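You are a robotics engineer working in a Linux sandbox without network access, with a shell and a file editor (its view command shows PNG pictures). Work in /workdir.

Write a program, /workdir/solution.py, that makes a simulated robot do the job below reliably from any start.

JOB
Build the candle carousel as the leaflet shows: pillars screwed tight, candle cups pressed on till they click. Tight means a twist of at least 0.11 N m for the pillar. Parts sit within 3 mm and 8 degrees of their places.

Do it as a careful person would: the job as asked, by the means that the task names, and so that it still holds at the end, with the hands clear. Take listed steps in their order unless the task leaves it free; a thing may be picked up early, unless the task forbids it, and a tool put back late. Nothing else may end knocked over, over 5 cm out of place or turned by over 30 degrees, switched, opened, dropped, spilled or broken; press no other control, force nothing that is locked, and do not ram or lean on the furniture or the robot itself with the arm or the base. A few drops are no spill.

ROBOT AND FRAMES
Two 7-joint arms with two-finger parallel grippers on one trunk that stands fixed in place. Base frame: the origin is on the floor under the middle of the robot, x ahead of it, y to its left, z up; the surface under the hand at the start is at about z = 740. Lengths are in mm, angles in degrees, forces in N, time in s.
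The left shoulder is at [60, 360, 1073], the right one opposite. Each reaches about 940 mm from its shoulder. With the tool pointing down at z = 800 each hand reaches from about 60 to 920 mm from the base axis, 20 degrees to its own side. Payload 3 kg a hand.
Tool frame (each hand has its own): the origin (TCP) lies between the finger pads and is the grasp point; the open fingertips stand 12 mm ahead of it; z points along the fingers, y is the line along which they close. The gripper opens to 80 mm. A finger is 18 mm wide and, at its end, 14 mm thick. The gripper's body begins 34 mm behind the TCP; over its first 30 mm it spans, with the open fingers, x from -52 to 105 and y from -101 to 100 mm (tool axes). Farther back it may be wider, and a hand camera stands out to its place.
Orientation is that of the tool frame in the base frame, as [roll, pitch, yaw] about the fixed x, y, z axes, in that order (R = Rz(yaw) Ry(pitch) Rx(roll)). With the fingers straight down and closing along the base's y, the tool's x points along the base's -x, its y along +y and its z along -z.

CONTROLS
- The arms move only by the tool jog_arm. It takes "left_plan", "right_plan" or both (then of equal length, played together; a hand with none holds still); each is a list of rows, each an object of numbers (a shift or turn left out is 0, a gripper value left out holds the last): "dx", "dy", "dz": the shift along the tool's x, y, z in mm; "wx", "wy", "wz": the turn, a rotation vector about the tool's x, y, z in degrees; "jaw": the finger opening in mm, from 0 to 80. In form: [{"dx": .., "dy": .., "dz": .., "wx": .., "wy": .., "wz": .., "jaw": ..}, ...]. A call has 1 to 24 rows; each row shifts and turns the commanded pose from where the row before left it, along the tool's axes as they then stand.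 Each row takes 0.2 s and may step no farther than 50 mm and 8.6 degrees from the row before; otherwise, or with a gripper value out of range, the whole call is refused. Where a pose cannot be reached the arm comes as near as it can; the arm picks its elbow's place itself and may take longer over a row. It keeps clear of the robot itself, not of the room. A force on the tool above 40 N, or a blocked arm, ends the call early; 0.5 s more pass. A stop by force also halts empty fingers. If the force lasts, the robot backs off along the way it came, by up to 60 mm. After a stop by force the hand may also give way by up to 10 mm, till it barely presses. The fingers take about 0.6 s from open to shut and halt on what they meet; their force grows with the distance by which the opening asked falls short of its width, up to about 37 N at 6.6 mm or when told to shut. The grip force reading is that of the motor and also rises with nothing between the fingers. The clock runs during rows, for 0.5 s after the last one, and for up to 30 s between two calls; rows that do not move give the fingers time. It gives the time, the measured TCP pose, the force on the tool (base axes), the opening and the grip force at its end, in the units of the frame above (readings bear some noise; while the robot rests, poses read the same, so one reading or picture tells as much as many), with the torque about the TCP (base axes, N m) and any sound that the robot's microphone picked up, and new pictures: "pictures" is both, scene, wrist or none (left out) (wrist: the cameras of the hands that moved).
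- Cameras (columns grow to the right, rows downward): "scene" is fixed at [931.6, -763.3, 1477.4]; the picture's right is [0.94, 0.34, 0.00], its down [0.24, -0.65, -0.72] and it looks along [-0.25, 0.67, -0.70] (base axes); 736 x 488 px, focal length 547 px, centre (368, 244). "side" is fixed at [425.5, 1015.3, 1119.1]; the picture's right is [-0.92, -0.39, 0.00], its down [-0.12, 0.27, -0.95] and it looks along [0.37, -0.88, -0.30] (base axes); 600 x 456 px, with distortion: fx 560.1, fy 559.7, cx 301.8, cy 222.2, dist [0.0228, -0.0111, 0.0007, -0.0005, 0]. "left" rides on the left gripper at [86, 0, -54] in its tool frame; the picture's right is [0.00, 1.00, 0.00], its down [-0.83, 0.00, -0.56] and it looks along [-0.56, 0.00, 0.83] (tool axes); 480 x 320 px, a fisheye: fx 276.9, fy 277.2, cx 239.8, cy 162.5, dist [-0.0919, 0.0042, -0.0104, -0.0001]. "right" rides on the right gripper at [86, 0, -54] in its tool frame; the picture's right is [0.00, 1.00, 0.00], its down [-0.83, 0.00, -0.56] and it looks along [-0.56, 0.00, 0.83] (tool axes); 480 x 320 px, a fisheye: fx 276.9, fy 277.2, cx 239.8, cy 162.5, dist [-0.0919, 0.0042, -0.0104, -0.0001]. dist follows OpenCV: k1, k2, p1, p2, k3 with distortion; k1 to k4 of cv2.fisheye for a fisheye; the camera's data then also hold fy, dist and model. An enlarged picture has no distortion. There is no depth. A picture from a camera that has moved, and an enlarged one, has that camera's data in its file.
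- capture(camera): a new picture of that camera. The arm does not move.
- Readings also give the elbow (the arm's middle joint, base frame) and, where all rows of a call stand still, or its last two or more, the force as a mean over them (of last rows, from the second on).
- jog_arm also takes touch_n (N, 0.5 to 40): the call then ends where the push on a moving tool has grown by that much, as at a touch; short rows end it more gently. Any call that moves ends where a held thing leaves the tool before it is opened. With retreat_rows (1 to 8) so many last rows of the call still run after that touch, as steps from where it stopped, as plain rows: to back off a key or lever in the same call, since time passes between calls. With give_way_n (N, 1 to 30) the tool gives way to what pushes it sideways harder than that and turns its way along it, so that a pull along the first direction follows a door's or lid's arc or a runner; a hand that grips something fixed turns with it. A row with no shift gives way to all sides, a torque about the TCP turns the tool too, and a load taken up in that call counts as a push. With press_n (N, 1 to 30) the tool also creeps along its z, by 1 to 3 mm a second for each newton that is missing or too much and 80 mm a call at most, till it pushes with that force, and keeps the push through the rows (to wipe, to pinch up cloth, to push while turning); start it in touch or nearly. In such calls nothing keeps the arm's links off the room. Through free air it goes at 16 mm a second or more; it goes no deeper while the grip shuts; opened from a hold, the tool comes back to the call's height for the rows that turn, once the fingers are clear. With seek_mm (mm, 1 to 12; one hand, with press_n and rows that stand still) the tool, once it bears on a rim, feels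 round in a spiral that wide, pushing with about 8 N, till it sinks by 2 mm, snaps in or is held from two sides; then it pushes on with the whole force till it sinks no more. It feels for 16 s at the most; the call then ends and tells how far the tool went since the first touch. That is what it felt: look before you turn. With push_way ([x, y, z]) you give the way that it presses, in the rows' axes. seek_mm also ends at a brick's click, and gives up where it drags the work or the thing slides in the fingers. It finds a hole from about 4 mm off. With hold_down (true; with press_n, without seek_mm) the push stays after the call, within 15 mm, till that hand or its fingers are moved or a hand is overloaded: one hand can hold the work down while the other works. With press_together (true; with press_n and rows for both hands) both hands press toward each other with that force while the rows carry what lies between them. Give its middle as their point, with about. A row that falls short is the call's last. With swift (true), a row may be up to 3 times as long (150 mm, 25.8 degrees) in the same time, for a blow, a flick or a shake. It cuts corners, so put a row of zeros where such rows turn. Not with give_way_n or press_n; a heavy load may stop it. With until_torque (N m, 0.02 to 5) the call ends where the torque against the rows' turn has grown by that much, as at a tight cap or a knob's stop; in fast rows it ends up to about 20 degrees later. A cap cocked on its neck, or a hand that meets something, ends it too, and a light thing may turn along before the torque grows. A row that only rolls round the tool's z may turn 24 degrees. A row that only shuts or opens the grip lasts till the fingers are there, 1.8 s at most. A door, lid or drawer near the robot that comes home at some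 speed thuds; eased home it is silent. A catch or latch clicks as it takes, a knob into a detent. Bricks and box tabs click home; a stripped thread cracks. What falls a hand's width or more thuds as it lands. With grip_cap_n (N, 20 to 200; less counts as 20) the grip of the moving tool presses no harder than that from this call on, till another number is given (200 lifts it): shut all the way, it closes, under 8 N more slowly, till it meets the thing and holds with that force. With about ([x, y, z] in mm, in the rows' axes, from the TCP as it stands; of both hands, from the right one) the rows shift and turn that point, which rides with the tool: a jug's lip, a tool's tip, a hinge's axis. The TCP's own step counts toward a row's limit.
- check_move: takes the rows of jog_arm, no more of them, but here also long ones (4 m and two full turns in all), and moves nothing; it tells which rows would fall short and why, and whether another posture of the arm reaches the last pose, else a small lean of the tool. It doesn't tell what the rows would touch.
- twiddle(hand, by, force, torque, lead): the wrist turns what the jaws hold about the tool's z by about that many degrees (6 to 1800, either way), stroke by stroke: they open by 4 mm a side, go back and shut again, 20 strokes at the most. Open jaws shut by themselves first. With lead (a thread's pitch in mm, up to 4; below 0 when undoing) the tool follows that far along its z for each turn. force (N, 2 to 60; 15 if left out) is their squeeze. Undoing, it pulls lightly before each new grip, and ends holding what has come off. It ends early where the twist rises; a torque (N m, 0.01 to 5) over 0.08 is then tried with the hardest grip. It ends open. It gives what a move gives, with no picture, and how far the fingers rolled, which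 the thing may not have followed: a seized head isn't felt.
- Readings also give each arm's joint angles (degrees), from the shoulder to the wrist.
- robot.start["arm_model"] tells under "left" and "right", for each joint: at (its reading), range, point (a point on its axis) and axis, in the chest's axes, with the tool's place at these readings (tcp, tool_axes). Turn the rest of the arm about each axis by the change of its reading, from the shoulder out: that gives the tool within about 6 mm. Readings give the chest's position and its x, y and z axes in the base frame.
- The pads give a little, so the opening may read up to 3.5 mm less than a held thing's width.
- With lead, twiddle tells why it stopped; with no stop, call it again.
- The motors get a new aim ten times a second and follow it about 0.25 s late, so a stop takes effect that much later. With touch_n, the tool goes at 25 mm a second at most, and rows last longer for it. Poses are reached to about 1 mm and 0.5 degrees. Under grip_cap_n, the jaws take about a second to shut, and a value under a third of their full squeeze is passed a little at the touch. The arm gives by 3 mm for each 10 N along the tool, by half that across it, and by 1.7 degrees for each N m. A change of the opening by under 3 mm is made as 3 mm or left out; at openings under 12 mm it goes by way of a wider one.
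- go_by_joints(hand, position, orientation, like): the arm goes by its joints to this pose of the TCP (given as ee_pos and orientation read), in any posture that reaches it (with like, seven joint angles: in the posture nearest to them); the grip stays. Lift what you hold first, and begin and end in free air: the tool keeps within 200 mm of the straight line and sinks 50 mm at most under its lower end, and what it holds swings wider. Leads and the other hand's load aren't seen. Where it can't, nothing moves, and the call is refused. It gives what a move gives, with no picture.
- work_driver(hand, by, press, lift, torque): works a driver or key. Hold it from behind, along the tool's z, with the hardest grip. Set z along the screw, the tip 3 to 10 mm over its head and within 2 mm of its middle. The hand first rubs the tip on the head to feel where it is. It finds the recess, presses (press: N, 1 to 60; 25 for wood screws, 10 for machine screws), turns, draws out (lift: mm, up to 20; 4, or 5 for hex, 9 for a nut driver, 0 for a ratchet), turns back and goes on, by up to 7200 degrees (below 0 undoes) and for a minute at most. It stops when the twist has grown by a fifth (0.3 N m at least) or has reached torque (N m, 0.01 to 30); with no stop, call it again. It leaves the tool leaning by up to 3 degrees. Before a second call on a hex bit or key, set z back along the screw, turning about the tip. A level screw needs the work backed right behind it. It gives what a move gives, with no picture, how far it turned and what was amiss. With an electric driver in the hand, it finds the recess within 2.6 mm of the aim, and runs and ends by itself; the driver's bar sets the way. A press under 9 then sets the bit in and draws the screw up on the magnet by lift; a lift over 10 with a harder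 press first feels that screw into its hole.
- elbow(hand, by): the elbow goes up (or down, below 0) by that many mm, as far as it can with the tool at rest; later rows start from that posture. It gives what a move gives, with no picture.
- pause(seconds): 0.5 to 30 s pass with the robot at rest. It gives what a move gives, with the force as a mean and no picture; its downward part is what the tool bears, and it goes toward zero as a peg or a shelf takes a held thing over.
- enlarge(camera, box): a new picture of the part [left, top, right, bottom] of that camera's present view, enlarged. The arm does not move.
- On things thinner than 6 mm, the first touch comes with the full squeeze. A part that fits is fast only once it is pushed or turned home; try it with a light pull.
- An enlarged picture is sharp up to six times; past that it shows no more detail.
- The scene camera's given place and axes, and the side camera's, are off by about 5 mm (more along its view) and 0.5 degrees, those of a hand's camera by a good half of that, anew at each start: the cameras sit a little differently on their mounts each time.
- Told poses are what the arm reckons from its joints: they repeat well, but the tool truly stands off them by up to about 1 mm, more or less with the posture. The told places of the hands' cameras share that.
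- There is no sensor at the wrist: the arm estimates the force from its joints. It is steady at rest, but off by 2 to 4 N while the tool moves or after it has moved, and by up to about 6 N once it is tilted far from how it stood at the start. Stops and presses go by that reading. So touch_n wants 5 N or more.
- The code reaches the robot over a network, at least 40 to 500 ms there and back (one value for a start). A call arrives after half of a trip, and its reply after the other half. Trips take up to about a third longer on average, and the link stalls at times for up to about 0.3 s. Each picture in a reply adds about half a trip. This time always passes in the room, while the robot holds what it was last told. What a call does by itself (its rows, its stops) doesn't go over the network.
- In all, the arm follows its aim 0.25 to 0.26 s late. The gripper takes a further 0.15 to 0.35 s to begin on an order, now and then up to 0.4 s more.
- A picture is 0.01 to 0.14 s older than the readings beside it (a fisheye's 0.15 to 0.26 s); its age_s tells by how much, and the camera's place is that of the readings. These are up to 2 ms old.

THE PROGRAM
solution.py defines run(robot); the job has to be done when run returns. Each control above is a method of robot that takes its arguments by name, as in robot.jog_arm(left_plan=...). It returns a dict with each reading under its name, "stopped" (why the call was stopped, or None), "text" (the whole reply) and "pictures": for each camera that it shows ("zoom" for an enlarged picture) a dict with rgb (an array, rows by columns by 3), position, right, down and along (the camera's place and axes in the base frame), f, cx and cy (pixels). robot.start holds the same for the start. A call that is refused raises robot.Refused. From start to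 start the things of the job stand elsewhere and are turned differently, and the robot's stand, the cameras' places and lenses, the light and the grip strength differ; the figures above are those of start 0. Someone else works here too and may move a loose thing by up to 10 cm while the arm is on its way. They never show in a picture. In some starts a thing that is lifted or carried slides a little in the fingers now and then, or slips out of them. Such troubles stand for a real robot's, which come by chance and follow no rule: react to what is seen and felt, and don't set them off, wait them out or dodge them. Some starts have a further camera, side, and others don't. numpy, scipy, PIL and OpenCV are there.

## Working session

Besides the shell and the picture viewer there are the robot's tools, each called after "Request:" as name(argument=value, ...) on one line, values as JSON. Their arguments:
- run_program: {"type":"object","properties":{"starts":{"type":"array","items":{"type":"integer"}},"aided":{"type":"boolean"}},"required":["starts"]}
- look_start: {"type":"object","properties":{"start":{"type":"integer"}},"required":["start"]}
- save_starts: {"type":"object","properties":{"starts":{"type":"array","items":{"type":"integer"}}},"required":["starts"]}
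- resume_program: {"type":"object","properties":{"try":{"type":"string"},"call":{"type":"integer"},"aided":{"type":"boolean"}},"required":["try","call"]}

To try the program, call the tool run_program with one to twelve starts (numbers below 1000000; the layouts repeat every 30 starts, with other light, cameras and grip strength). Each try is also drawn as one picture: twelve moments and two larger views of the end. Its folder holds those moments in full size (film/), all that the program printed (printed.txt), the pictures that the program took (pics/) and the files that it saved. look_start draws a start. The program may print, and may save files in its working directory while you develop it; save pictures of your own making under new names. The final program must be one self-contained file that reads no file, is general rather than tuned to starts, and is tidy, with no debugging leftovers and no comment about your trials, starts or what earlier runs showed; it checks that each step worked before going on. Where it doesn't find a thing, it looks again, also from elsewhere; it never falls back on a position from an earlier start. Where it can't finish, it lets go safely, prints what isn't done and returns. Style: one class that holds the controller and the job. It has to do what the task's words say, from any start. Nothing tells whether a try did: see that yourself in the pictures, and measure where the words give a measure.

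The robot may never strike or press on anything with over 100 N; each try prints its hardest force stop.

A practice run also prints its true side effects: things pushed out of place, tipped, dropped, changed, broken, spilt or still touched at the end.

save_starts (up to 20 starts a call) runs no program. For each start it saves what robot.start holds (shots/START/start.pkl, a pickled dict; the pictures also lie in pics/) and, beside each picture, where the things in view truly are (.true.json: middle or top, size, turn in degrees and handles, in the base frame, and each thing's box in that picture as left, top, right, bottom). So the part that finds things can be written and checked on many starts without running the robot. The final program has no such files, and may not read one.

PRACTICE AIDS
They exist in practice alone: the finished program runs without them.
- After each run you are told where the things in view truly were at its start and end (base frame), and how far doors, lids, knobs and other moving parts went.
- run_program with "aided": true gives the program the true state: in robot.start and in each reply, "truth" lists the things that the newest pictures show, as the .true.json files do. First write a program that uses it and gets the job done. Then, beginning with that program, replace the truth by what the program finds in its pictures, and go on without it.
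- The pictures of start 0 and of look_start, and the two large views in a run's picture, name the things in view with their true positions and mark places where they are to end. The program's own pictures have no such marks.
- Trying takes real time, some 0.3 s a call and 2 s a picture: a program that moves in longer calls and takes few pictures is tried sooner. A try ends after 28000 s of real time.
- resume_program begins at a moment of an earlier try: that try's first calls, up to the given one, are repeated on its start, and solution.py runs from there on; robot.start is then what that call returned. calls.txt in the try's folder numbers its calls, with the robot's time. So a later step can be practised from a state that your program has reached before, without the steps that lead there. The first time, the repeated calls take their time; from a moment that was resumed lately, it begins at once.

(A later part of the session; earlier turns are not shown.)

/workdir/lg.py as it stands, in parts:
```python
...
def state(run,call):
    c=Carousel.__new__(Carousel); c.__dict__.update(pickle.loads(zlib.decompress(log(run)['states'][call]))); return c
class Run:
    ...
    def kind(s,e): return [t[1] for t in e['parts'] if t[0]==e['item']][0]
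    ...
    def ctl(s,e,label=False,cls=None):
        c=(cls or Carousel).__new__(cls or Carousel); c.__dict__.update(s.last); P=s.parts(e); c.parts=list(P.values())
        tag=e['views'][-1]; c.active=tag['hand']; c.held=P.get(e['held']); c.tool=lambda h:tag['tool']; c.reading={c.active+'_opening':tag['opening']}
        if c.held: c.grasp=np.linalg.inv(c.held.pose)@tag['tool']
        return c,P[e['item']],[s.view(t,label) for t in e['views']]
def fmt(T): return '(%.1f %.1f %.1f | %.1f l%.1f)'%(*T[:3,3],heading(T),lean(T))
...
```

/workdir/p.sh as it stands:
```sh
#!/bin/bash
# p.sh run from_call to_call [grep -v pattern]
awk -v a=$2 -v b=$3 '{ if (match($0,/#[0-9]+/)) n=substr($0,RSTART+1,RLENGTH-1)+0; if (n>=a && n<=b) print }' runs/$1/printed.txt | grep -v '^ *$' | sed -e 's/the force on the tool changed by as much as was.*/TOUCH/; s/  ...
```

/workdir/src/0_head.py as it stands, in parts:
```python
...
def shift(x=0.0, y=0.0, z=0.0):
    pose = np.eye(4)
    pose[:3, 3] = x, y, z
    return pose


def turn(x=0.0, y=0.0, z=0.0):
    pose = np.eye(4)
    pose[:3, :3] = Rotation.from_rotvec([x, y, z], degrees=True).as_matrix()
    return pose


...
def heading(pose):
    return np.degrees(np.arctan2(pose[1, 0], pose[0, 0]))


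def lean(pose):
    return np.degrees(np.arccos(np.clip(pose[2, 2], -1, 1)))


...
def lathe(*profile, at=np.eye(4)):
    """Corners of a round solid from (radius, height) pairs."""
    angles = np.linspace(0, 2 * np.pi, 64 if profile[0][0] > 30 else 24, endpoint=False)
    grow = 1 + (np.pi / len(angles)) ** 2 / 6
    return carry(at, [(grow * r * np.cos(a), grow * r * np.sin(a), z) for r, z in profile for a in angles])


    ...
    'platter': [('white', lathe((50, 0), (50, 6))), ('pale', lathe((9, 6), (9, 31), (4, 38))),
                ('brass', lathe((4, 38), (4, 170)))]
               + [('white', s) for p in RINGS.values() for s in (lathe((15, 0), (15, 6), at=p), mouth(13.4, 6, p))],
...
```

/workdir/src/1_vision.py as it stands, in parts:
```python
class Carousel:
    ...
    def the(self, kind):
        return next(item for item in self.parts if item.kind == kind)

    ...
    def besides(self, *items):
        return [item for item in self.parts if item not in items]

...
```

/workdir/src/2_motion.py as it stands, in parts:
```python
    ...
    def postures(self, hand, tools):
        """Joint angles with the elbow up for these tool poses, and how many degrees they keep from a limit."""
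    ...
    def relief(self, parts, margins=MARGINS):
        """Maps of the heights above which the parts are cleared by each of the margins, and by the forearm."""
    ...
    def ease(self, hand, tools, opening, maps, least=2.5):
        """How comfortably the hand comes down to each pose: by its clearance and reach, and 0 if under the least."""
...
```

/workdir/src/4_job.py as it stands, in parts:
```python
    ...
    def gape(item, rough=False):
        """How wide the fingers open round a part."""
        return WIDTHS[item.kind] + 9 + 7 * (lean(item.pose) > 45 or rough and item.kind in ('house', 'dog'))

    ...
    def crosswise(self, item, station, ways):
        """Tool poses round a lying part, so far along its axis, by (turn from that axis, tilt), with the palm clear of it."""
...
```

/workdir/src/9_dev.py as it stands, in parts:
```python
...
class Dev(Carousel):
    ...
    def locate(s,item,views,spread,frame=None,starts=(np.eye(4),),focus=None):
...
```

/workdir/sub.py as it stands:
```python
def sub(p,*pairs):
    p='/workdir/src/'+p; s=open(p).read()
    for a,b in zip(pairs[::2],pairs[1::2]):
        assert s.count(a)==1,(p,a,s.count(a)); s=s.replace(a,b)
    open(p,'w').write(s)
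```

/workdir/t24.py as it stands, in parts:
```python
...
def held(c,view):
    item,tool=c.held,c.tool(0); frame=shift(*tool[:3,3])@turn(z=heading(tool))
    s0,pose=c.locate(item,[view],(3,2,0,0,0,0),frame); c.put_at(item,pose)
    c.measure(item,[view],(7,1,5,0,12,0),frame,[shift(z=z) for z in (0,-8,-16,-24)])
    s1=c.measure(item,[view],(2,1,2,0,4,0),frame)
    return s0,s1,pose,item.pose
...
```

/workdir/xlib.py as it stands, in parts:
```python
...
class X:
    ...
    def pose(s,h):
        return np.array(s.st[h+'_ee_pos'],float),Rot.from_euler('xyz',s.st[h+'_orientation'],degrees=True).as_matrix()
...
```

View /workdir/runs/027_start187/film.png

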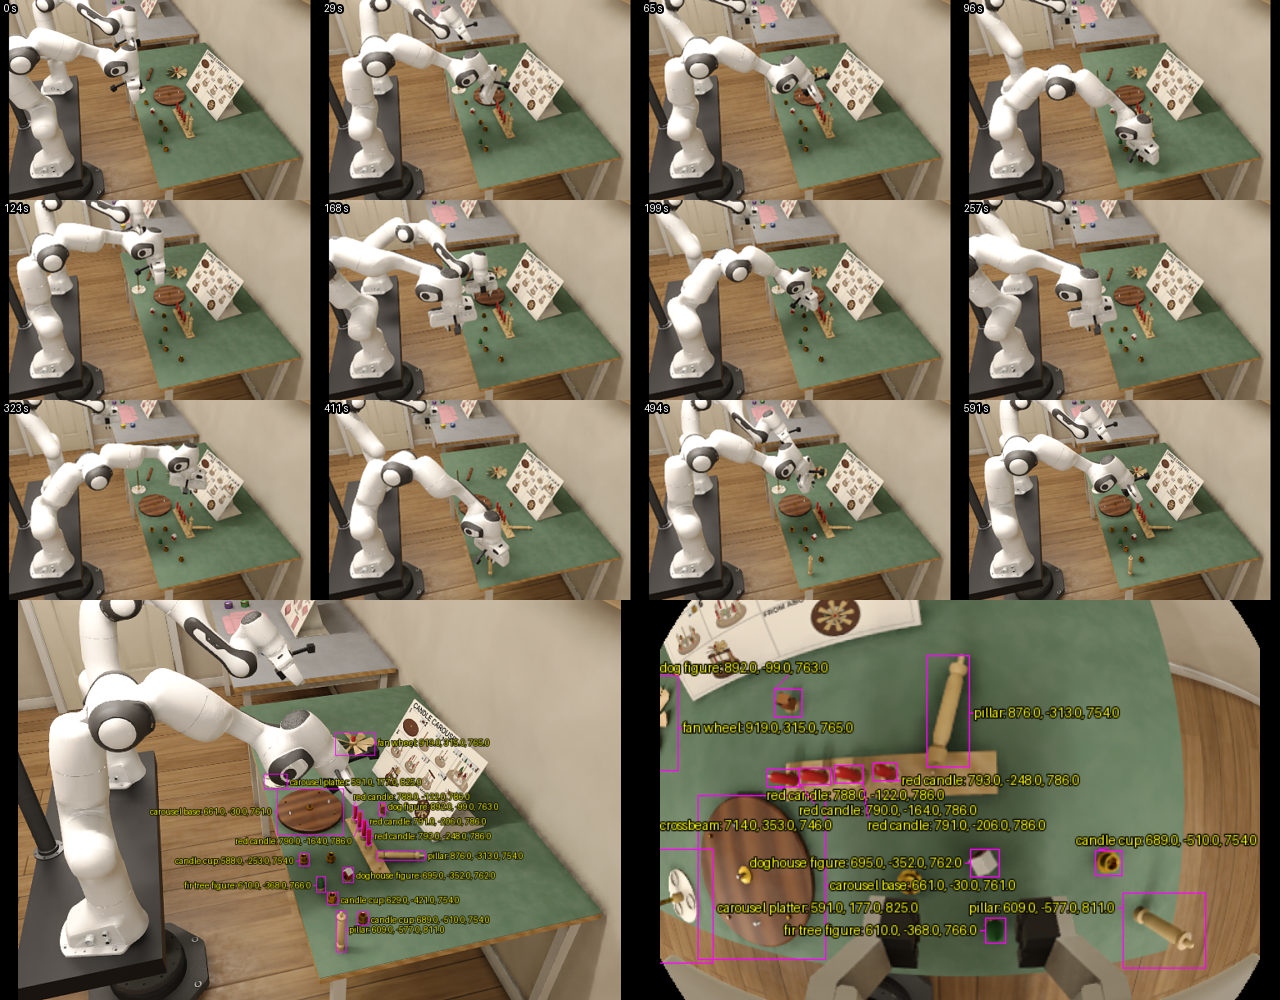

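```bash
cd /workdir; W=170 ./p.sh 027_start187 109 168 | grep -v 'fit .* W  *q' | head -50; W=170 ./p.sh 027_start187 109 121;  echo; W=170 ./p.sh 027_start209 472 500
```

```text
#109 t290 STUDS (660.2 -30.2 740.0 | 10.5 l0.0) err -0.8 -0.2 0.5 yaw 0.5
#109 t290 ===== pillar cpu 71
#109 t290 PICK pillar right score 19.4 az -119 tilt 0 (792.8 -295.1 748.0 | -88.9 l0.0)
#111 t299 glide calls 2 err [0.3 0. 1.7] [-5.4, -21.9, -18.0, 139.0, -7.4, 62.3, -108.6]
#119 t316 fit pillar held Z q0.55 (794.1 -294.7 777.8 | -88.9 l0.3) d [-0.2 0.6 -0.3] err -0.3 0.5 -0.7
#119 t316 fit pillar held Z q0.57 (794.2 -294.5 778.0 | -88.9 l0.4) d [0.1 0.2 0.2] err -0.3 0.5 -0.5
#119 t316 fit pillar held Z q0.57 (794.2 -294.4 778.0 | -88.9 l0.4) d [-0. 0. 0.] err -0.4 0.4 -0.5
#119 t316 HELD pillar (794.1 -294.7 777.8 | -88.9 l0.3) d [-0.2 0.6 -0.3] err -0.3 0.5 -0.7
#119 t316 opening 18.9 31.7 joints [2.8, 44.9, 3.1, 77.8, -2.8, 57.5, -54.8]
 #120 right {} [792.4, -267.8, 963.6] F [-1.5, 1.9, 0.2] Mz 0.1 w 0.0 row 4: the held thing left the tool; the commanded pose is now the measured one ['stopped in row 4 (
#120 t319 glide calls 1 err [ 62.6 -249.8 40.4] [4.3, 40.6, 4.0, 74.6, -3.0, 65.0, -53.6]
#120 t319 !!!!! the right hand was stopped on its way: stopped in row 4: the held thing left the tool; the commanded pose is now the measured one
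#120 t319 ===== mishap cpu 73
Looking again, because the right hand was stopped on its way: stopped in row 4: the held thing left the tool; the commanded pose is now the measured one.
#123 t323 ===== work cpu 73
#126 t334 glide calls 1 err [0.2 0.2 1.5] [-3.7, 1.5, -2.5, 112.0, 0.2, 66.5, -6.3]
#133 t354 FOUND pillar (804.4 -296.8 751.0 | -13.5 l90.0) seen 0.75 err -2.1 -0.4 -3.0
#137 t374 FOUND pillar (807.9 -298.5 751.0 | -11.4 l90.0) seen 0.76 err 2.0 0.5 -3.0
#140 t384 FOUND pillar (809.4 -299.4 751.0 | -11.2 l90.0) seen 0.67 err 3.5 -0.1 -3.0
#141 t384 PICK pillar right score 19.4 az -134 tilt 0 (792.9 -347.8 748.0 | -88.5 l0.0)
#148 t402 fit pillar held Z q0.50 (796.0 -344.7 777.7 | -88.5 l0.1) d [-0.1 0.7 -0.2] err -0.1 0.4 -0.8
#148 t402 fit pillar held Z q0.52 (796.5 -344.2 777.9 | -88.5 l0.4) d [0.5 0.5 0.2] err 0.0 0.5 -0.6
#148 t402 fit pillar held Z q0.52 (796.5 -344.2 777.9 | -88.5 l0.4) d [-0. 0. 0.] err -0.0 0.5 -0.6
#148 t402 HELD pillar (796.0 -344.7 777.7 | -88.5 l0.1) d [-0.1 0.7 -0.2] err -0.1 0.4 -0.8
#148 t402 opening 18.4 32.2 joints [11.8, 45.7, -14.6, 77.9, 12.4, 58.1, -51.9]
#150 t408 fit pillar held Z q0.58 (609.3 -576.7 764.1 | -105.3 l0.0) d [ 0.2 -0.3 0.1] err 0.3 0.2 -0.4
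#150 t408 fit pillar held Z q0.63 (609.6 -576.6 764.4 | -105.3 l0.4) d [0.3 0.1 0.3] err 0.2 0.1 -0.1
#150 t408 fit pillar held Z q0.63 (609.6 -576.6 764.4 | -105.3 l0.4) d [-0. 0. 0.] err 0.2 0.1 -0.1
#150 t408 HELD pillar (609.3 -576.7 764.1 | -105.3 l0.0) d [ 0.2 -0.3 0.1] err 0.3 0.2 -0.4
 #152 right {'touch_n': 6} [608.7, -576.9, 856.5] F [-0.5, 1.1, 1.5] Mz 0.12 w 18.4 row 9: TOUCH
#152 t414 touch -0.2 off [ 0.3 -0.7] [-0.1 -0.3] az -150
#152 t414 release pillar (608.9 -576.3 740.0 | -105.3 l0.0)
#154 t417 !!!!! the fallen pillar cannot be taken up
#154 t417 ===== mishap cpu 95
Looking again, because the fallen pillar cannot be taken up.
#156 t422 ===== work cpu 95
#157 t426 glide calls 1 err [-1.3 0.4 -0.7] [19.6, 0.7, -16.5, 113.5, 0.0, 65.4, 2.9]
#168 t454 !!!!! the fallen pillar cannot be taken up
#168 t454 ===== mishap cpu 104
Looking again, because the fallen pillar cannot be taken up.
#168 t454 ===== work cpu 104
#109 t290 fit base W q0.30 (660.1 -30.2 740.0 | 10.0 l0.0) d [ 0.1 -0.2 0. ] err -0.9 -0.2 0.5 yaw 0.0
#109 t290 fit base W q0.28 (660.2 -30.2 740.0 | 10.0 l0.0) d [ 0.1 -0.1 0. ] err -0.8 -0.2 0.5 yaw 0.0
#109 t290 STUDS (660.2 -30.2 740.0 | 10.5 l0.0) err -0.8 -0.2 0.5 yaw 0.5
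#109 t290 ===== pillar cpu 71
#109 t290 PICK pillar right score 19.4 az -119 tilt 0 (792.8 -295.1 748.0 | -88.9 l0.0)
#111 t299 glide calls 2 err [0.3 0. 1.7] [-5.4, -21.9, -18.0, 139.0, -7.4, 62.3, -108.6]
#115 t308 fit pillar W q0.40 (794.4 -295.3 748.0 | -88.9 l0.0) d [ 1.6 -0.1 0. ] err -0.6 0.7 0.5
#119 t316 fit pillar held Z q0.55 (794.1 -294.7 777.8 | -88.9 l0.3) d [-0.2 0.6 -0.3] err -0.3 0.5 -0.7
#119 t316 fit pillar held Z q0.57 (794.2 -294.5 778.0 | -88.9 l0.4) d [0.1 0.2 0.2] err -0.3 0.5 -0.5
#119 t316 fit pillar held Z q0.57 (794.2 -294.4 778.0 | -88.9 l0.4) d [-0. 0. 0.] err -0.4 0.4 -0.5
#119 t316 HELD pillar (794.1 -294.7 777.8 | -88.9 l0.3) d [-0.2 0.6 -0.3] err -0.3 0.5 -0.7
#119 t316 opening 18.9 31.7 joints [2.8, 44.9, 3.1, 77.8, -2.8, 57.5, -54.8]
 #120 right {} [792.4, -267.8, 963.6] F [-1.5, 1.9, 0.2] Mz 0.1 w 0.0 row 4: the held thing left the tool; the commanded pose is now the measured one ['stopped in row 4 (
#120 t319 glide calls 1 err [ 62.6 -249.8 40.4] [4.3, 40.6, 4.0, 74.6, -3.0, 65.0, -53.6]
#120 t319 !!!!! the right hand was stopped on its way: stopped in row 4: the held thing left the tool; the commanded pose is now the measured one
#120 t319 ===== mishap cpu 73
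Looking again, because the right hand was stopped on its way: stopped in row 4: the held thing left the tool; the commanded pose is now the measured one.

#472 t1070 fit base W q0.38 (663.5 -25.4 740.0 | 6.2 l0.0) d [-0.4 -0.4 0. ] err 0.5 0.6 0.5 yaw 0.2
#472 t1070 ===== beam cpu 197
#472 t1070 PICK beam left score 18.6 az 85 tilt 0 (616.9 329.4 740.0 | 84.7 l0.0)
#476 t1084 glide calls 2 err [-0. 1.8 -0.3] [-30.5, 31.5, 28.2, 123.1, -28.1, 31.7, -76.5]
#477 t1084 fit beam W q0.66 (616.2 329.3 740.0 | 84.7 l0.0) d [-0.7 -0.1 0. ] err -0.8 1.3 0.0 yaw -0.3
#479 t1090 glide calls 2 err [-0.6 0.2 0.2] [-26.4, 38.4, 23.1, 120.9, -33.0, 26.8, -73.4]
#482 t1093 fit beam held W q0.52 (615.2 328.5 769.5 | 85.2 l0.1) d [-1.4 -0.7 -0.5] err -0.8 0.5 -0.5 yaw 0.2
#482 t1093 fit beam held W q0.62 (615.1 327.9 769.4 | 85.2 l0.4) d [-0.1 -0.6 -0.1] err -0.9 -0.1 -0.6 yaw 0.2
#482 t1093 fit beam held W q0.62 (615.1 327.9 769.4 | 85.2 l0.4) d [ 0. -0. -0.] err -0.9 -0.1 -0.6 yaw 0.2
#482 t1093 HELD beam (615.2 328.5 769.5 | 85.2 l0.1) d [-1.4 -0.7 -0.5] err -0.8 0.5 -0.5 yaw 0.2
#482 t1093 opening 21.1 40.4 joints [-28.5, 34.5, 25.8, 122.5, -30.4, 29.4, -75.2]
#486 t1103 fit base W q0.55 (662.6 -25.3 740.0 | 6.2 l0.0) d [-0.9 0.1 0. ] err -0.4 0.7 0.5 yaw 0.2
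#487 t1103 fit beam held W q0.55 (662.9 -24.3 969.3 | -173.8 l0.3) d [-0.6 1.1 0. ] err -0.2 0.7 0.3 yaw 0.2
#487 t1103 fit beam held W q0.59 (663.4 -24.3 969.1 | -173.8 l0.7) d [ 0.6 0. -0.1] err 0.4 0.7 0.1 yaw 0.2
#487 t1103 fit beam held W q0.59 (663.5 -24.3 969.1 | -173.8 l0.7) d [0. 0. 0.] err 0.4 0.7 0.1 yaw 0.2
#487 t1103 HELD beam (662.9 -24.3 969.3 | -173.8 l0.3) d [-0.6 1.1 0. ] err -0.2 0.7 0.3 yaw 0.2
#489 t1110 fit beam held W q0.54 (658.2 19.2 955.9 | -173.8 l0.3) d [ 0.1 -0.4 -0.1] err -0.8 0.2 -0.1 yaw 0.2
#489 t1110 fit beam held W q0.61 (658.8 19.2 955.8 | -173.8 l0.8) d [ 0.6 0. -0. ] err -0.2 0.2 -0.2 yaw 0.2
#489 t1110 fit beam held W q0.62 (658.8 19.3 955.8 | -173.8 l0.8) d [ 0. 0. -0.] err -0.2 0.3 -0.2 yaw 0.2
#489 t1110 HELD beam (658.2 19.2 955.9 | -173.8 l0.3) d [ 0.1 -0.4 -0.1] err -0.8 0.2 -0.1 yaw 0.2
#489 t1110 fit base W F q0.65 (662.5 -25.5 740.0 | 6.2 l0.0) d [-0.1 -0.2 0. ] err -0.5 0.5 0.5 yaw 0.2
#490 t1110 fit platter Z F q0.47 (663.1 -25.0 764.0 | 3.4 l1.6) d [0.6 0.5 0. ] err 2.3 -0.7 -0.0 yaw 0.4
 #492 left {'touch_n': 6} [631.9, -30.1, 947.7] F [-1.6, 1.3, 1.1] Mz 0.06 w 21.1 row 5: TOUCH
#494 t1119 fit base W q0.53 (662.7 -25.4 740.0 | 6.2 l0.0) d [0.2 0.1 0. ] err -0.3 0.6 0.5 yaw 0.2
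#495 t1119 fit beam held W q0.53 (668.4 -26.5 955.8 | -173.9 l0.3) d [-0. 0.1 0.3] err -0.7 0.5 -0.2 yaw 0.1
#495 t1119 fit beam held W q0.62 (669.0 -26.5 955.8 | -173.9 l0.8) d [0.6 0. 0. ] err -0.1 0.5 -0.2 yaw 0.1
#495 t1119 fit beam held W q0.63 (669.0 -26.4 955.8 | -173.9 l0.8) d [ 0. 0. -0.] err -0.1 0.5 -0.2 yaw 0.1
#495 t1119 HELD beam (668.4 -26.5 955.8 | -173.9 l0.3) d [-0. 0.1 0.3] err -0.7 0.5 -0.2 yaw 0.1
#497 t1125 fit beam held W q0.54 (657.3 19.5 955.8 | -173.5 l0.4) d [ 0. -0. -0.2] err -0.7 0.5 -0.2 yaw 0.5
#497 t1125 fit beam held W q0.63 (657.9 19.5 955.8 | -173.5 l0.1) d [ 0.6 0. -0. ] err -0.1 0.5 -0.2 yaw 0.5
#497 t1125 fit beam held W q0.63 (657.9 19.5 955.8 | -173.4 l0.1) d [0. 0. 0.] err -0.1 0.5 -0.2 yaw 0.6
#497 t1125 HELD beam (657.3 19.5 955.8 | -173.5 l0.4) d [ 0. -0. -0.2] err -0.7 0.5 -0.2 yaw 0.5
#497 t1125 fit base W F q0.67 (662.4 -25.4 740.0 | 6.2 l0.0) d [-0.3 -0. 0. ] err -0.6 0.6 0.5 yaw 0.2
#498 t1125 fit platter Z F q0.48 (663.0 -25.0 764.0 | 3.4 l1.6) d [0.6 0.4 0. ] err 2.2 -0.7 -0.0 yaw 0.4
 #500 left {'touch_n': 6} [632.1, -29.9, 948.1] F [-0.8, -1.4, 3.4] Mz 0.02 w 21.1 row 5: TOUCH
```

```bash
cd /workdir; cat ov.py; ls runs/027_start209/ov_*platter* | tail -12; ls runs/027_start195/ov_*platter* | tail; W=170 ./p.sh 027_start195 546 680 'fit beam\|fit base W q\|glide\|fit fan' | head -70
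```

```text
import sys,glob,cv2,numpy as np
# ov.py run call_kind ... -> /tmp/a.png
ims=[]
run=sys.argv[1]
for a in sys.argv[2:]:
    if a.startswith('0') and 'start' in a: run=a; continue
    n,k=a.split('_'); im=cv2.imread(f'/workdir/runs/{run}/ov_{int(n):04d}_{k}.jpg')
    s=min(420/im.shape[0],520/im.shape[1]); im=cv2.resize(im,None,fx=s,fy=s,interpolation=cv2.INTER_AREA if s<1 else cv2.INTER_CUBIC)
    c=np.zeros((420,im.shape[1]+4,3),np.uint8); c[:im.shape[0],:im.shape[1]]=im; cv2.putText(c,a,(4,16),0,.5,(255,255,255),1); ims.append(c)
rows=[[]]
for im in ims:
    if sum(i.shape[1] for i in rows[-1])+im.shape[1]>1700: rows.append([])
    rows[-1].append(im)
W=max(sum(i.shape[1] for i in r) for r in rows)
cv2.imwrite('/tmp/a.png',np.vstack([np.pad(np.hstack(r),((0,0),(0,W-sum(i.shape[1] for i in r)),(0,0))) for r in rows]))
runs/027_start209/ov_0236_platter.jpg
runs/027_start209/ov_0241_platter.jpg
runs/027_start209/ov_0267_platter.jpg
runs/027_start209/ov_0490_platter.jpg
runs/027_start209/ov_0498_platter.jpg
runs/027_start209/ov_0506_platter.jpg
runs/027_start209/ov_0514_platter.jpg
runs/027_start209/ov_0522_platter.jpg
runs/027_start209/ov_0530_platter.jpg
runs/027_start209/ov_0538_platter.jpg
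runs/027_start209/ov_0581_platter.jpg
runs/027_start209/ov_0604_platter.jpg
runs/027_start195/ov_0556_platter.jpg
runs/027_start195/ov_0561_platter.jpg
runs/027_start195/ov_0576_platter.jpg
runs/027_start195/ov_0584_platter.jpg
runs/027_start195/ov_0592_platter.jpg
runs/027_start195/ov_0600_platter.jpg
runs/027_start195/ov_0611_platter.jpg
runs/027_start195/ov_0623_platter.jpg
runs/027_start195/ov_0659_platter.jpg
runs/027_start195/ov_0669_platter.jpg
#546 t1182 ===== beam cpu 215
#546 t1182 PICK platter left score 19.4 az 101 tilt 0 (659.9 -0.4 764.0 | 10.8 l0.0)
#553 t1204 fit platter W q0.39 (661.5 -1.2 764.0 | 8.6 l0.0) d [ 1.6 -0.7 0. ] err 0.5 -2.2 -0.0 yaw -0.4
#556 t1210 fit platter held W q0.33 (661.0 -1.5 764.0 | 8.2 l0.0) d [-0.5 -0.4 0. ] err 1.0 -1.5 -0.0 yaw -0.8
#556 t1210 HELD platter (661.0 -1.5 764.0 | 8.2 l0.0) d [-0.5 -0.4 0. ] err 1.0 -1.5 -0.0 yaw -0.8
#556 t1210 opening 7.7 25.3 joints [9.0, 39.7, 27.4, 89.3, -21.1, 56.0, -38.8]
#557 t1213 release platter (659.9 -0.4 764.0 | 6.7 l0.0)
#561 t1218 fit platter W q0.41 (661.1 -1.6 764.0 | 6.6 l0.0) d [-0.6 0.3 0. ] err 0.1 -1.6 -0.0 yaw -0.4
#561 t1218 PICK beam left score 18.9 az 85 tilt 0 (668.9 454.9 740.0 | 84.8 l0.0)
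#569 t1234 HELD beam (667.4 454.9 769.5 | 84.9 l0.0) d [-0.9 0.1 -0.1] err 0.4 -1.1 -0.5 yaw -0.1
#569 t1234 opening 21.3 25.2 joints [-31.6, 40.8, 19.8, 108.3, -22.7, 35.0, -92.6]
#573 t1243 HELD beam (659.4 -1.9 969.0 | -173.7 l0.2) d [-0.4 0.1 0. ] err 0.4 -0.8 0.0 yaw 0.3
#575 t1249 HELD beam (654.8 43.9 956.1 | -173.2 l0.3) d [-0.1 0.2 -0. ] err -0.1 -1.0 0.1 yaw -0.2
#575 t1249 fit base W F q0.52 (661.2 -0.9 740.0 | 6.8 l0.0) d [-0.3 0. 0. ] err 0.2 -0.9 0.5 yaw -0.2
#576 t1249 fit platter Z F q0.46 (662.0 -0.9 764.0 | 6.7 l2.1) d [0.8 0.1 0. ] err 4.0 -1.6 -0.1 yaw -0.3
 #578 left {'touch_n': 6} [631.7, -7.3, 947.0] F [-2.3, 0.6, 1.3] Mz -0.04 w 21.3 row 4: TOUCH
#581 t1257 HELD beam (665.9 -3.0 956.0 | -173.2 l0.2) d [-0.4 -0.3 0. ] err -0.1 -1.0 -0.0 yaw -0.2
#583 t1263 HELD beam (656.5 43.9 955.5 | -173.2 l0.2) d [ 0.1 -0.2 0. ] err -0.5 -1.1 -0.5 yaw -0.2
#583 t1263 fit base W F q0.52 (660.8 -1.1 740.0 | 6.9 l0.0) d [-0.4 -0.3 0. ] err -0.2 -1.1 0.5 yaw -0.1
#584 t1263 fit platter Z F q0.43 (661.5 -1.3 764.0 | 6.8 l2.1) d [ 0.7 -0.1 0. ] err 3.6 -1.8 -0.1 yaw -0.2
 #586 left {'touch_n': 6} [635.5, -5.3, 946.9] F [-0.4, 0.7, 0.7] Mz -0.04 w 21.3 row 5: TOUCH
#589 t1271 HELD beam (669.7 -1.3 956.5 | -173.2 l1.3) d [0.6 0.6 1.1] err 0.5 -0.4 0.5 yaw -0.2
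#591 t1277 HELD beam (655.4 43.5 955.8 | -173.3 l0.3) d [ 0.2 -0.3 -0.1] err 0.4 -0.4 0.8 yaw -0.3
#591 t1277 fit base W F q0.54 (661.1 -1.0 740.0 | 6.8 l0.0) d [-0.4 -0.3 0. ] err 0.1 -1.0 0.5 yaw -0.2
#592 t1277 fit platter Z F q0.28 (660.8 -0.9 764.0 | 6.7 l1.4) d [-0.3 0.2 0. ] err -2.2 -0.3 -0.0 yaw -0.3
 #594 left {'touch_n': 6} [619.8, -4.7, 947.3] F [-0.9, -0.4, 0.9] Mz -0.2 w 21.3 row 4: TOUCH
#597 t1285 HELD beam (654.7 -0.4 955.1 | -173.2 l0.2) d [-0.2 -0.2 -0. ] err 0.7 -0.4 0.1 yaw -0.2
#599 t1291 HELD beam (655.8 43.7 955.4 | -173.3 l0.3) d [-0.1 -0.1 -0. ] err 0.8 -1.3 0.4 yaw -0.3
#599 t1291 fit base W F q0.56 (660.9 -1.1 740.0 | 6.8 l0.0) d [-0.2 0. 0. ] err -0.1 -1.1 0.5 yaw -0.2
#600 t1291 fit platter Z F q0.28 (660.6 -0.9 764.0 | 6.7 l1.4) d [-0.3 0.2 0. ] err -2.5 -0.3 -0.0 yaw -0.3
 #604 left {'touch_n': 6} [628.8, -5.4, 914.9] F [-3.0, 1.1, -0.5] Mz -0.11 w 21.3 row 5: TOUCH
#604 t1302 touch 17.0 off [0.7 0.3] [ 0. -0.5] az -173
 #605 left {'press_n': 6} [628.6, -4.4, 902.8] F [-2.4, 0.7, -0.3] Mz -0.03 w 21.3
#605 t1304 PROUD beam 6 [ 4.8 -0.2 0.5]
#608 t1306 HELD beam (663.8 -0.9 955.6 | -172.8 l0.2) d [-0.4 0.5 -0.2] err -0.2 -0.9 0.6 yaw 0.2
#610 t1311 HELD beam (658.2 43.2 954.8 | -173.3 l0.2) d [-0. -0.1 -0. ] err 0.2 -0.8 -0.2 yaw -0.3
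#610 t1311 fit base W F q0.54 (662.0 -0.8 740.0 | 6.8 l0.0) d [-0.3 -0.1 0. ] err 0.0 -0.8 0.5 yaw -0.2
#611 t1311 fit platter Z F q0.26 (661.7 -0.7 764.0 | 6.7 l1.5) d [-0.3 0.1 0. ] err -2.4 -0.1 -0.0 yaw -0.3
 #615 left {'touch_n': 6} [629.1, -6.1, 913.8] F [-1.5, 1.4, -1.1] Mz 0.06 w 21.3 row 5: TOUCH
#615 t1322 touch 15.7 off [ 1.3 -0.3] [1.2 0.2] az -173
 #616 left {'press_n': 6} [629.2, -6.1, 913.2] F [-2.7, 4.2, 5.3] Mz 0.12 w 21.3
#616 t1324 PROUD beam 6 [15. 1.3 0.1]
#620 t1327 HELD beam (664.1 -2.1 955.7 | -173.2 l0.1) d [ 0.2 -0.3 0.2] err 0.1 -1.1 -0.3 yaw -0.2
#622 t1333 HELD beam (657.9 43.9 955.7 | -173.3 l0.1) d [ 0.3 0.2 -0.1] err -0.1 -1.1 -0.3 yaw -0.3
#622 t1333 fit base W F q0.57 (662.6 -1.2 740.0 | 6.7 l0.0) d [-0.1 0.1 0. ] err -0.4 -1.2 0.5 yaw -0.3
#623 t1333 fit platter Z F q0.34 (662.3 -1.2 764.0 | 6.6 l1.4) d [-0.3 0.1 0. ] err -1.6 -0.4 -0.0 yaw -0.4
 #628 left {'touch_n': 6} [628.2, -4.0, 898.1] F [-2.0, -0.7, -0.1] Mz -0.08 w 21.3 row 9: TOUCH
#628 t1346 touch 0.1 off [ 0.9 -0.3] [0.5 0.2] az -173
 #629 left {'press_n': 6} [628.4, -4.1, 898.1] F [-3.9, 0.9, 7.0] Mz -0.12 w 21.3
#629 t1347 PROUD beam 6 [0.1 0.7 0.1]
#633 t1352 ===== fan cpu 254
#633 t1352 PICK fan left score 11.0 az 178 tilt -32 (942.0 337.5 740.0 | -1.8 l0.0)
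#640 t1368 HELD fan (941.4 338.6 769.7 | -1.7 l0.0) d [-0.1 -0.8 -0.3] err 0.4 -0.4 -0.3 yaw 0.3
#640 t1368 opening 15.0 25.4 joints [-1.4, 74.9, 5.3, 47.1, -7.5, 26.2, 2.4]
#642 t1376 HELD fan (709.1 334.5 764.8 | -60.1 l0.2) d [ 0.2 -1. -0.2] err 1.0 -0.6 -0.2 yaw -0.1
#644 t1383 touch -0.7 off [ 1.1 -1.5] [ 0.1 -0.3] az 120
#644 t1383 release fan (708.1 335.7 740.0 | -59.9 l0.0)
#646 t1387 PICK fan left score 19.4 az 135 tilt -0 (708.1 335.7 740.0 | -59.9 l0.0)
#653 t1401 HELD fan (707.3 336.3 770.2 | -59.9 l0.0) d [-0.4 -0.2 -0.4] err 0.3 -0.7 0.2 yaw 0.1
#653 t1401 opening 15.0 24.6 joints [-19.0, 40.8, 22.7, 103.2, -23.0, 40.5, -28.6]
#656 t1409 HELD fan (663.0 -2.4 970.2 | -83.8 l0.1) d [-0.3 -0.7 0.3] err -0.0 -1.4 0.2 yaw 0.2
#658 t1415 HELD fan (705.2 13.9 956.9 | -83.7 l0.1) d [-0.1 0.2 -0.2] err 0.2 -1.0 -0.1 yaw 0.3
#658 t1415 fit base W F q0.49 (662.6 -2.0 740.0 | 6.5 l0.0) d [-0.8 0.1 0. ] err -0.4 -2.0 0.5 yaw -0.5
#659 t1415 fit platter Z F q0.08 (662.5 -2.6 764.0 | 6.4 l1.7) d [-0.1 -0.6 0. ] err -0.1 -5.1 -0.0 yaw -0.6
 #661 left {'touch_n': 6} [662.2, -9.7, 976.5] F [-0.3, -1.1, 1.1] Mz 0.07 w 15.0 row 6: TOUCH
#661 t1423 touch 15.8 off [-0.1 -1.2] [ 0.1 -1. ] az 111
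 #662 left {'press_n': 6} [662.3, -9.2, 976.5] F [0.3, -1.5, 5.3] Mz 0.06 w 15.0
#662 t1426 PROUD fan 6 [15.8 0.3 -0.6]
#666 t1428 HELD fan (661.8 -7.8 957.6 | -83.7 l0.1) d [ 0.4 0.1 -0.1] err 0.8 -0.8 -0.4 yaw 0.3
#668 t1436 HELD fan (705.4 14.5 958.2 | -83.7 l0.1) d [0.1 0.1 0.2] err 0.4 -1.4 0.2 yaw 0.3
```

```bash
cd /workdir; python3 ov.py 027_start209 490_platter 581_platter 604_platter 027_start195 576_platter 592_platter 659_platter 027_start201 $(ls runs/027_start201/ov_*platter* | tail -2 | sed 's/.*ov_0\(.*\).jpg/\1/')
```

```text
(no output)
```

View /tmp/a.png

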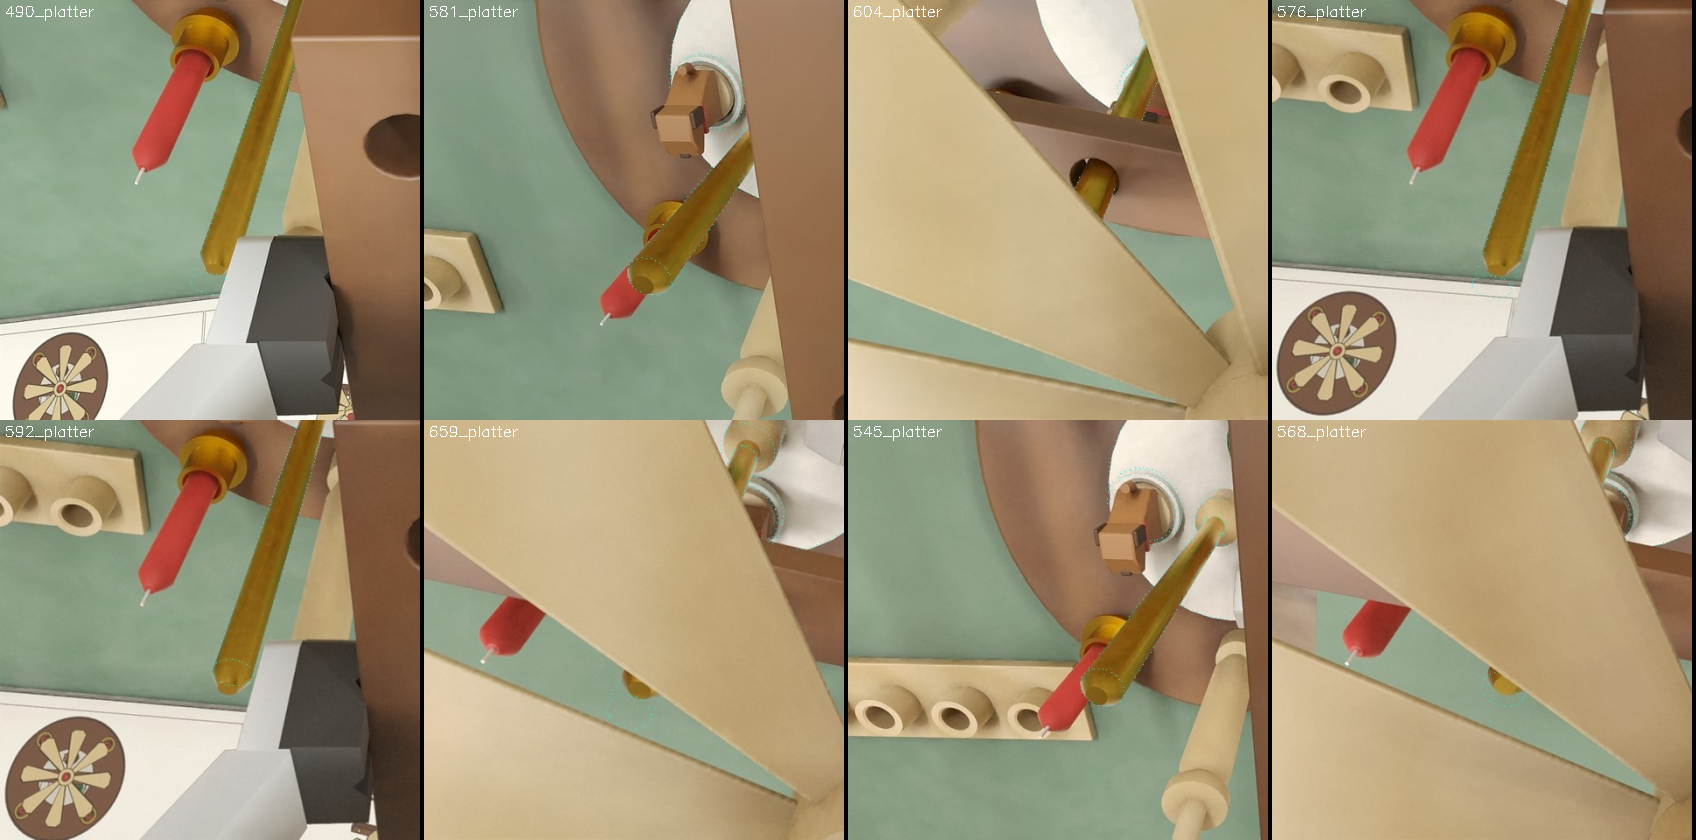

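```bash
cd /workdir; python3 - <<'E'
from sub import sub
sub('0_head.py',"('brass', lathe((4, 38), (4, 170)))]","('brass', lathe((4, 38), (4, 167), (2, 170)))]")
E
cat > b5.py <<'E'
from lg import *
for name in sorted(os.path.basename(p) for p in glob.glob('runs/02[37]_*')):
    R=Run(name); out=[]
    for e in R.L:
        if e['focus'] and R.kind(e)=='platter':
            c,item,views=R.ctl(e); base=c.the('base')
            q,T=c.locate(item,views,(2,2,0,2,2,0),item.pose,focus=lambda p:p[:,2]>110)
            q2,T2=c.locate(item,views,(1,1,0,1.2,1.2,0),item.pose,focus=lambda p:p[:,2]>140)
            F=turn(z=heading(views[0].tag['tool']))[:3,:3]
            f=lambda T:'%5.1f %5.1f'%tuple((((T@shift(z=170))-base.pose)[:3,3]@F)[:2])
            off=(np.linalg.inv(views[0].tag['tool'])@c.held.pose)[0,3]
            print(name[4:],views[0].tag['call'],c.held.kind,'%3.0f'%off,'old q%.2f'%e['q'],f(e['after']),'| new q%.2f'%q,f(T),'| q%.2f'%q2,f(T2))
E
OMP_NUM_THREADS=1 python3 b5.py
```

```text
start159 495 beam  30 old q0.35   1.9  -0.9 | new q0.48   0.3   0.5 | q0.47   0.3   0.5
start159 503 beam  30 old q0.45   2.2  -0.9 | new q0.61   0.5   0.6 | q0.60   0.5   0.6
start159 511 beam  36 old q0.34   2.0  -0.8 | new q0.53   0.4   0.7 | q0.50   0.4   0.6
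start159 519 beam  33 old q0.42   2.3  -0.8 | new q0.63   0.5   0.8 | q0.63   0.5   0.8
start159 527 beam  32 old q0.44   2.5  -0.7 | new q0.62   0.8   0.8 | q0.58   0.8   0.8
start159 535 beam  33 old q0.44   2.1  -0.8 | new q0.59   0.4   0.6 | q0.59   0.4   0.6
start159 543 beam  33 old q0.46   2.2  -0.7 | new q0.64   0.5   0.8 | q0.59   0.5   0.8
start159 582 beam  34 old q0.37   2.0  -1.0 | new q0.53   0.4   0.5 | q0.49   0.5   0.5
start159 606 fan  16 old q0.00   0.0   0.0 | new q0.00   0.0   0.0 | q0.00   0.0   0.0
start160 469 beam  36 old q0.31   1.1  -1.7 | new q0.41  -0.4  -0.2 | q0.46  -0.4  -0.2
start160 493 fan   0 old q0.82  -0.9   1.5 | new q0.85  -0.9   1.4 | q0.84  -0.4   1.2
start163 468 beam  38 old q0.38   1.5  -0.8 | new q0.48  -0.0   0.7 | q0.49  -0.0   0.7
start163 491 fan  18 old q0.00   0.0   0.0 | new q0.00   0.0   0.0 | q0.00   0.0   0.0
start166 492 beam  35 old q0.55   1.6  -1.0 | new q0.52  -0.2   0.5 | q0.47  -0.2   0.5
start166 517 fan   7 old q0.36   2.4  -1.4 | new q0.63  -0.5   0.1 | q0.62  -0.5   0.1
start168 551 beam -35 old q0.56   1.7  -1.6 | new q0.58  -0.1  -0.8 | q0.51  -0.1  -0.8
start168 575 fan   6 old q0.31   2.4  -1.8 | new q0.70  -0.0  -0.5 | q0.76  -0.1  -0.5
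start169 548 beam -36 old q0.32   4.2  -1.2 | new q0.58   0.0   0.2 | q0.55   0.1   0.2
start169 572 fan   0 old q0.00   0.0   0.0 | new q0.00   0.0   0.0 | q0.00   0.0   0.0
start172 514 beam -36 old q0.53   1.3  -1.3 | new q0.60  -0.6  -0.7 | q0.59  -0.6  -0.7
start172 537 fan  10 old q0.79   0.0  -0.2 | new q0.86  -0.0  -0.2 | q0.95  -0.1  -0.1
start174 507 beam -36 old q0.44   2.9  -0.8 | new q0.52   1.0  -0.1 | q0.52   1.0  -0.1
start174 545 fan   0 old q0.06  -0.0  -0.0 | new q0.69   0.1   0.9 | q0.69   0.1   0.9
start175 599 beam  37 old q0.32   1.8  -1.8 | new q0.48   0.2  -0.2 | q0.47   0.2  -0.2
start175 624 fan   1 old q0.53   1.4  -1.8 | new q0.79  -0.5  -0.5 | q0.79  -0.5  -0.5
start177 524 beam  37 old q0.43   2.1  -2.4 | new q0.52   0.7  -0.9 | q0.47   0.7  -0.8
start177 569 fan  16 old q0.78  -1.3   0.4 | new q0.57  -0.6   0.0 | q0.40   0.9  -0.7
start180 493 beam -35 old q0.34   3.6  -2.6 | new q0.58  -0.3  -1.0 | q0.55  -0.3  -1.0
start180 501 beam -35 old q0.27   2.4  -2.0 | new q0.59  -0.1  -1.0 | q0.54  -0.1  -1.0
start180 523 fan  -1 old q0.77  -1.4  -0.6 | new q0.47  -0.9  -0.9 | q0.49  -0.8  -0.9
start185 583 beam  36 old q0.35   1.0  -0.9 | new q0.52  -0.6   0.6 | q0.49  -0.6   0.6
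start185 606 fan  -2 old q0.38   0.0   0.1 | new q0.70  -2.3   1.4 | q0.78  -2.3   1.4
start186 475 beam  35 old q0.44   1.1  -2.6 | new q0.56  -0.3  -1.2 | q0.46  -0.3  -1.2
start186 498 fan  13 old q0.00   0.0   0.0 | new q0.00   0.0   0.0 | q0.00   0.0   0.0
start191 517 beam  35 old q0.37   0.8  -2.1 | new q0.54  -1.0  -0.5 | q0.49  -1.0  -0.6
start191 540 fan  -0 old q0.00   0.0   0.0 | new q0.00   0.0   0.0 | q0.00   0.0   0.0
start195 576 beam -35 old q0.46  -6.6   2.2 | new q0.57  -0.9   0.0 | q0.49  -0.8  -0.0
start195 584 beam -35 old q0.43  -6.6   2.1 | new q0.56  -0.6  -0.1 | q0.54  -0.6  -0.1
start195 592 beam -36 old q0.28   4.2  -1.9 | new q0.58  -0.7  -0.1 | q0.53  -0.7  -0.1
start195 600 beam -35 old q0.28   4.2  -1.9 | new q0.55  -0.6  -0.1 | q0.50  -0.5  -0.2
start195 611 beam -35 old q0.26   4.4  -1.8 | new q0.57  -0.4  -0.1 | q0.55  -0.4  -0.1
start195 623 beam -35 old q0.34   3.9  -2.0 | new q0.55  -0.7  -0.2 | q0.51  -0.7  -0.2
start195 659 fan   1 old q0.08  -4.7   3.2 | new q0.62   0.3   0.3 | q0.58   0.3   0.3
start195 669 fan   1 old q0.04   0.0   0.0 | new q0.65   0.5   0.3 | q0.57   0.5   0.3
start199 555 beam -37 old q0.42   1.6  -1.1 | new q0.57  -0.4  -0.4 | q0.52  -0.4  -0.4
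start199 578 fan  -2 old q0.00   0.0   0.0 | new q0.00   0.0   0.0 | q0.00   0.0   0.0
start200 567 beam -37 old q0.51   3.2  -1.4 | new q0.71  -0.5  -0.2 | q0.63  -0.5  -0.2
start200 575 beam -37 old q0.53   1.4  -0.8 | new q0.67  -0.7  -0.1 | q0.64  -0.7  -0.1
start200 600 fan  -1 old q0.51   2.6  -1.5 | new q0.64   0.6  -0.4 | q0.61   0.6  -0.4
start201 545 beam  36 old q0.40   1.2  -2.1 | new q0.58  -0.6  -0.6 | q0.52  -0.6  -0.6
start201 568 fan  -1 old q0.03   0.0   0.0 | new q0.66   0.7  -0.4 | q0.68   0.7  -0.4
start204 515 beam -39 old q0.36  -8.0   3.0 | new q0.55  -0.2   0.1 | q0.51  -0.2   0.2
start204 523 beam -38 old q0.42   2.0  -0.5 | new q0.54   0.0   0.2 | q0.44  -0.0   0.2
start204 561 fan  -1 old q0.04   0.0   0.0 | new q0.84  -0.4   0.3 | q0.84  -0.4   0.3
start208 528 beam -36 old q0.30   4.3  -1.9 | new q0.59  -0.2  -0.3 | q0.55  -0.2  -0.3
start208 536 beam -37 old q0.32   3.2  -1.5 | new q0.59  -0.5  -0.1 | q0.57  -0.5  -0.1
start208 582 fan   0 old q0.00  -0.0  -0.0 | new q0.00  -0.0  -0.0 | q0.00  -0.0  -0.0
start209 490 beam -37 old q0.47  -4.9   1.3 | new q0.60   0.1  -0.8 | q0.49   0.1  -0.7
start209 498 beam -37 old q0.48  -4.9   1.4 | new q0.63   0.3  -0.7 | q0.57   0.3  -0.7
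start209 506 beam -36 old q0.38  -6.0   1.8 | new q0.61   0.2  -0.7 | q0.56   0.2  -0.7
start209 514 beam -36 old q0.37  -8.6   3.1 | new q0.57  -0.0  -0.6 | q0.48  -0.1  -0.6
start209 522 beam -36 old q0.30  -8.9   3.0 | new q0.63  -0.1  -0.7 | q0.54  -0.0  -0.7
start209 530 beam -37 old q0.39   4.3  -2.4 | new q0.63  -0.0  -0.6 | q0.58  -0.0  -0.6
start209 538 beam -37 old q0.47  -5.1   1.6 | new q0.57   0.1  -0.6 | q0.46   0.0  -0.6
start209 581 beam  36 old q0.34   1.4  -2.0 | new q0.52  -0.3  -0.4 | q0.50  -0.3  -0.4
start209 604 fan  -1 old q0.74  -0.4  -0.4 | new q0.00   0.0  -0.0 | q0.00   0.0  -0.0
```

```bash
cd /workdir; cat > v11.py <<'E'
from lg import *
c=state('027_start187',168); item=[p for p in c.parts if lean(p.pose)>45][0]; self=c
print(fmt(item.pose), item.pose[:3,2], [ (p.kind,p.pose[:2,3].round()) for p in c.parts])
maps=c.relief(c.besides(item)); own=np.linalg.inv(item.pose)
for st in (20,45,71,95,118):
  for tilt in (0,-20,25,42,50):
    row=[]
    for a in (0,180,-20,20,160,200):
        t=c.crosswise(item,st,[(a,tilt)])
        row.append('self' if not len(t) else '%4.1f/%3.0f'%(c.ease('right',t,c.gape(item),maps)[0],c.postures('right',t)[1][0]))
    print(st,tilt,row)
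E
OMP_NUM_THREADS=1 python3 v11.py
```

```text
(803.3 -299.2 760.0 | 163.8 l93.2) [ 0.97713326 -0.20522386 -0.05562163] [('leaflet', array([966., -67.])), ('base', array([660., -32.])), ('platter', array([590., 176.])), ('fan', array([918., 316.])), ('rack', array([ 791., -234.])), ('beam', array([713., 353.])), ('cup', array([ 590., -252.])), ('cup', array([ 670., -267.])), ('cup', array([ 633., -420.])), ('cup', array([ 692., -509.])), ('tree', array([ 613., -367.])), ('house', array([ 694., -353.])), ('dog', array([891., -97.])), ('pillar', array([ 803., -299.])), ('pillar', array([ 612., -575.])), ('candle', array([ 789., -122.])), ('candle', array([ 790., -164.])), ('candle', array([ 791., -206.])), ('candle', array([ 791., -248.]))]
20 0 [' 0.0/ 34', ' 0.0/ 34', ' 0.0/ 34', ' 0.0/ 25', ' 0.0/ 34', ' 0.0/ 34']
20 -20 [' 0.0/-90', ' 0.0/ 20', ' 0.0/-90', ' 0.0/-90', ' 0.0/ 28', ' 0.0/ 18']
20 25 [' 0.0/ 14', ' 0.0/-90', ' 0.0/ 24', ' 0.0/ 10', ' 0.0/-90', ' 0.0/-90']
20 42 [' 0.0/  4', 'self', ' 0.0/ 19', ' 0.0/-15', 'self', 'self']
20 50 [' 0.0/-24', 'self', ' 0.0/  3', ' 0.0/-26', 'self', 'self']
45 0 [' 6.8/ 18', ' 7.0/ 18', ' 2.9/ 18', ' 6.7/ 18', ' 0.0/ 18', ' 7.1/ 18']
45 -20 [' 0.0/-90', ' 0.0/ 24', ' 0.0/-90', ' 0.0/-90', ' 4.3/ 31', ' 0.0/ 22']
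45 25 [' 0.0/ 17', ' 0.0/-90', ' 0.0/ 27', ' 0.0/ 14', ' 0.0/-90', ' 0.0/-90']
45 42 ['self', 'self', 'self', 'self', 'self', 'self']
45 50 ['self', 'self', 'self', 'self', 'self', 'self']
71 0 [' 0.0/-90', ' 0.0/-90', ' 0.0/-90', ' 0.0/-90', ' 0.0/-90', ' 0.0/-90']
71 -20 [' 0.0/-90', '11.2/ 29', ' 0.0/-90', ' 0.0/-90', ' 0.0/ 30', ' 2.9/ 27']
71 25 [' 8.1/ 21', ' 0.0/-90', '11.5/ 31', ' 0.0/ 19', ' 0.0/-90', ' 0.0/-90']
71 42 ['self', 'self', 'self', 'self', 'self', 'self']
71 50 ['self', 'self', 'self', 'self', 'self', 'self']
95 0 [' 0.0/-90', ' 0.0/-90', ' 0.0/-90', ' 0.0/-90', ' 0.0/-90', ' 0.0/-90']
95 -20 [' 0.0/-90', ' 7.3/ 24', ' 0.0/-90', ' 0.0/-90', ' 0.0/ 17', ' 7.4/ 25']
95 25 ['10.0/ 27', ' 0.0/-90', ' 9.0/ 24', ' 7.1/ 19', ' 0.0/-90', ' 0.0/-90']
95 42 ['self', ' 0.0/-90', 'self', 'self', ' 0.0/-90', ' 0.0/-90']
95 50 ['self', ' 0.0/-90', 'self', 'self', ' 0.0/-90', ' 0.0/-90']
118 0 [' 0.0/-90', ' 0.0/-90', ' 0.0/-90', ' 0.0/-90', ' 0.0/-90', ' 0.0/-90']
118 -20 [' 0.0/-90', 'self', ' 0.0/-90', ' 0.0/-90', ' 0.0/-90', ' 0.0/-90']
118 25 [' 4.9/ 13', ' 0.0/-90', ' 0.0/-90', ' 5.6/ 15', ' 0.0/-90', ' 0.0/-90']
118 42 ['self', ' 0.0/-90', 'self', 'self', ' 0.0/-90', ' 0.0/-90']
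118 50 ['self', ' 0.0/-90', 'self', 'self', ' 0.0/-90', ' 0.0/-90']
```

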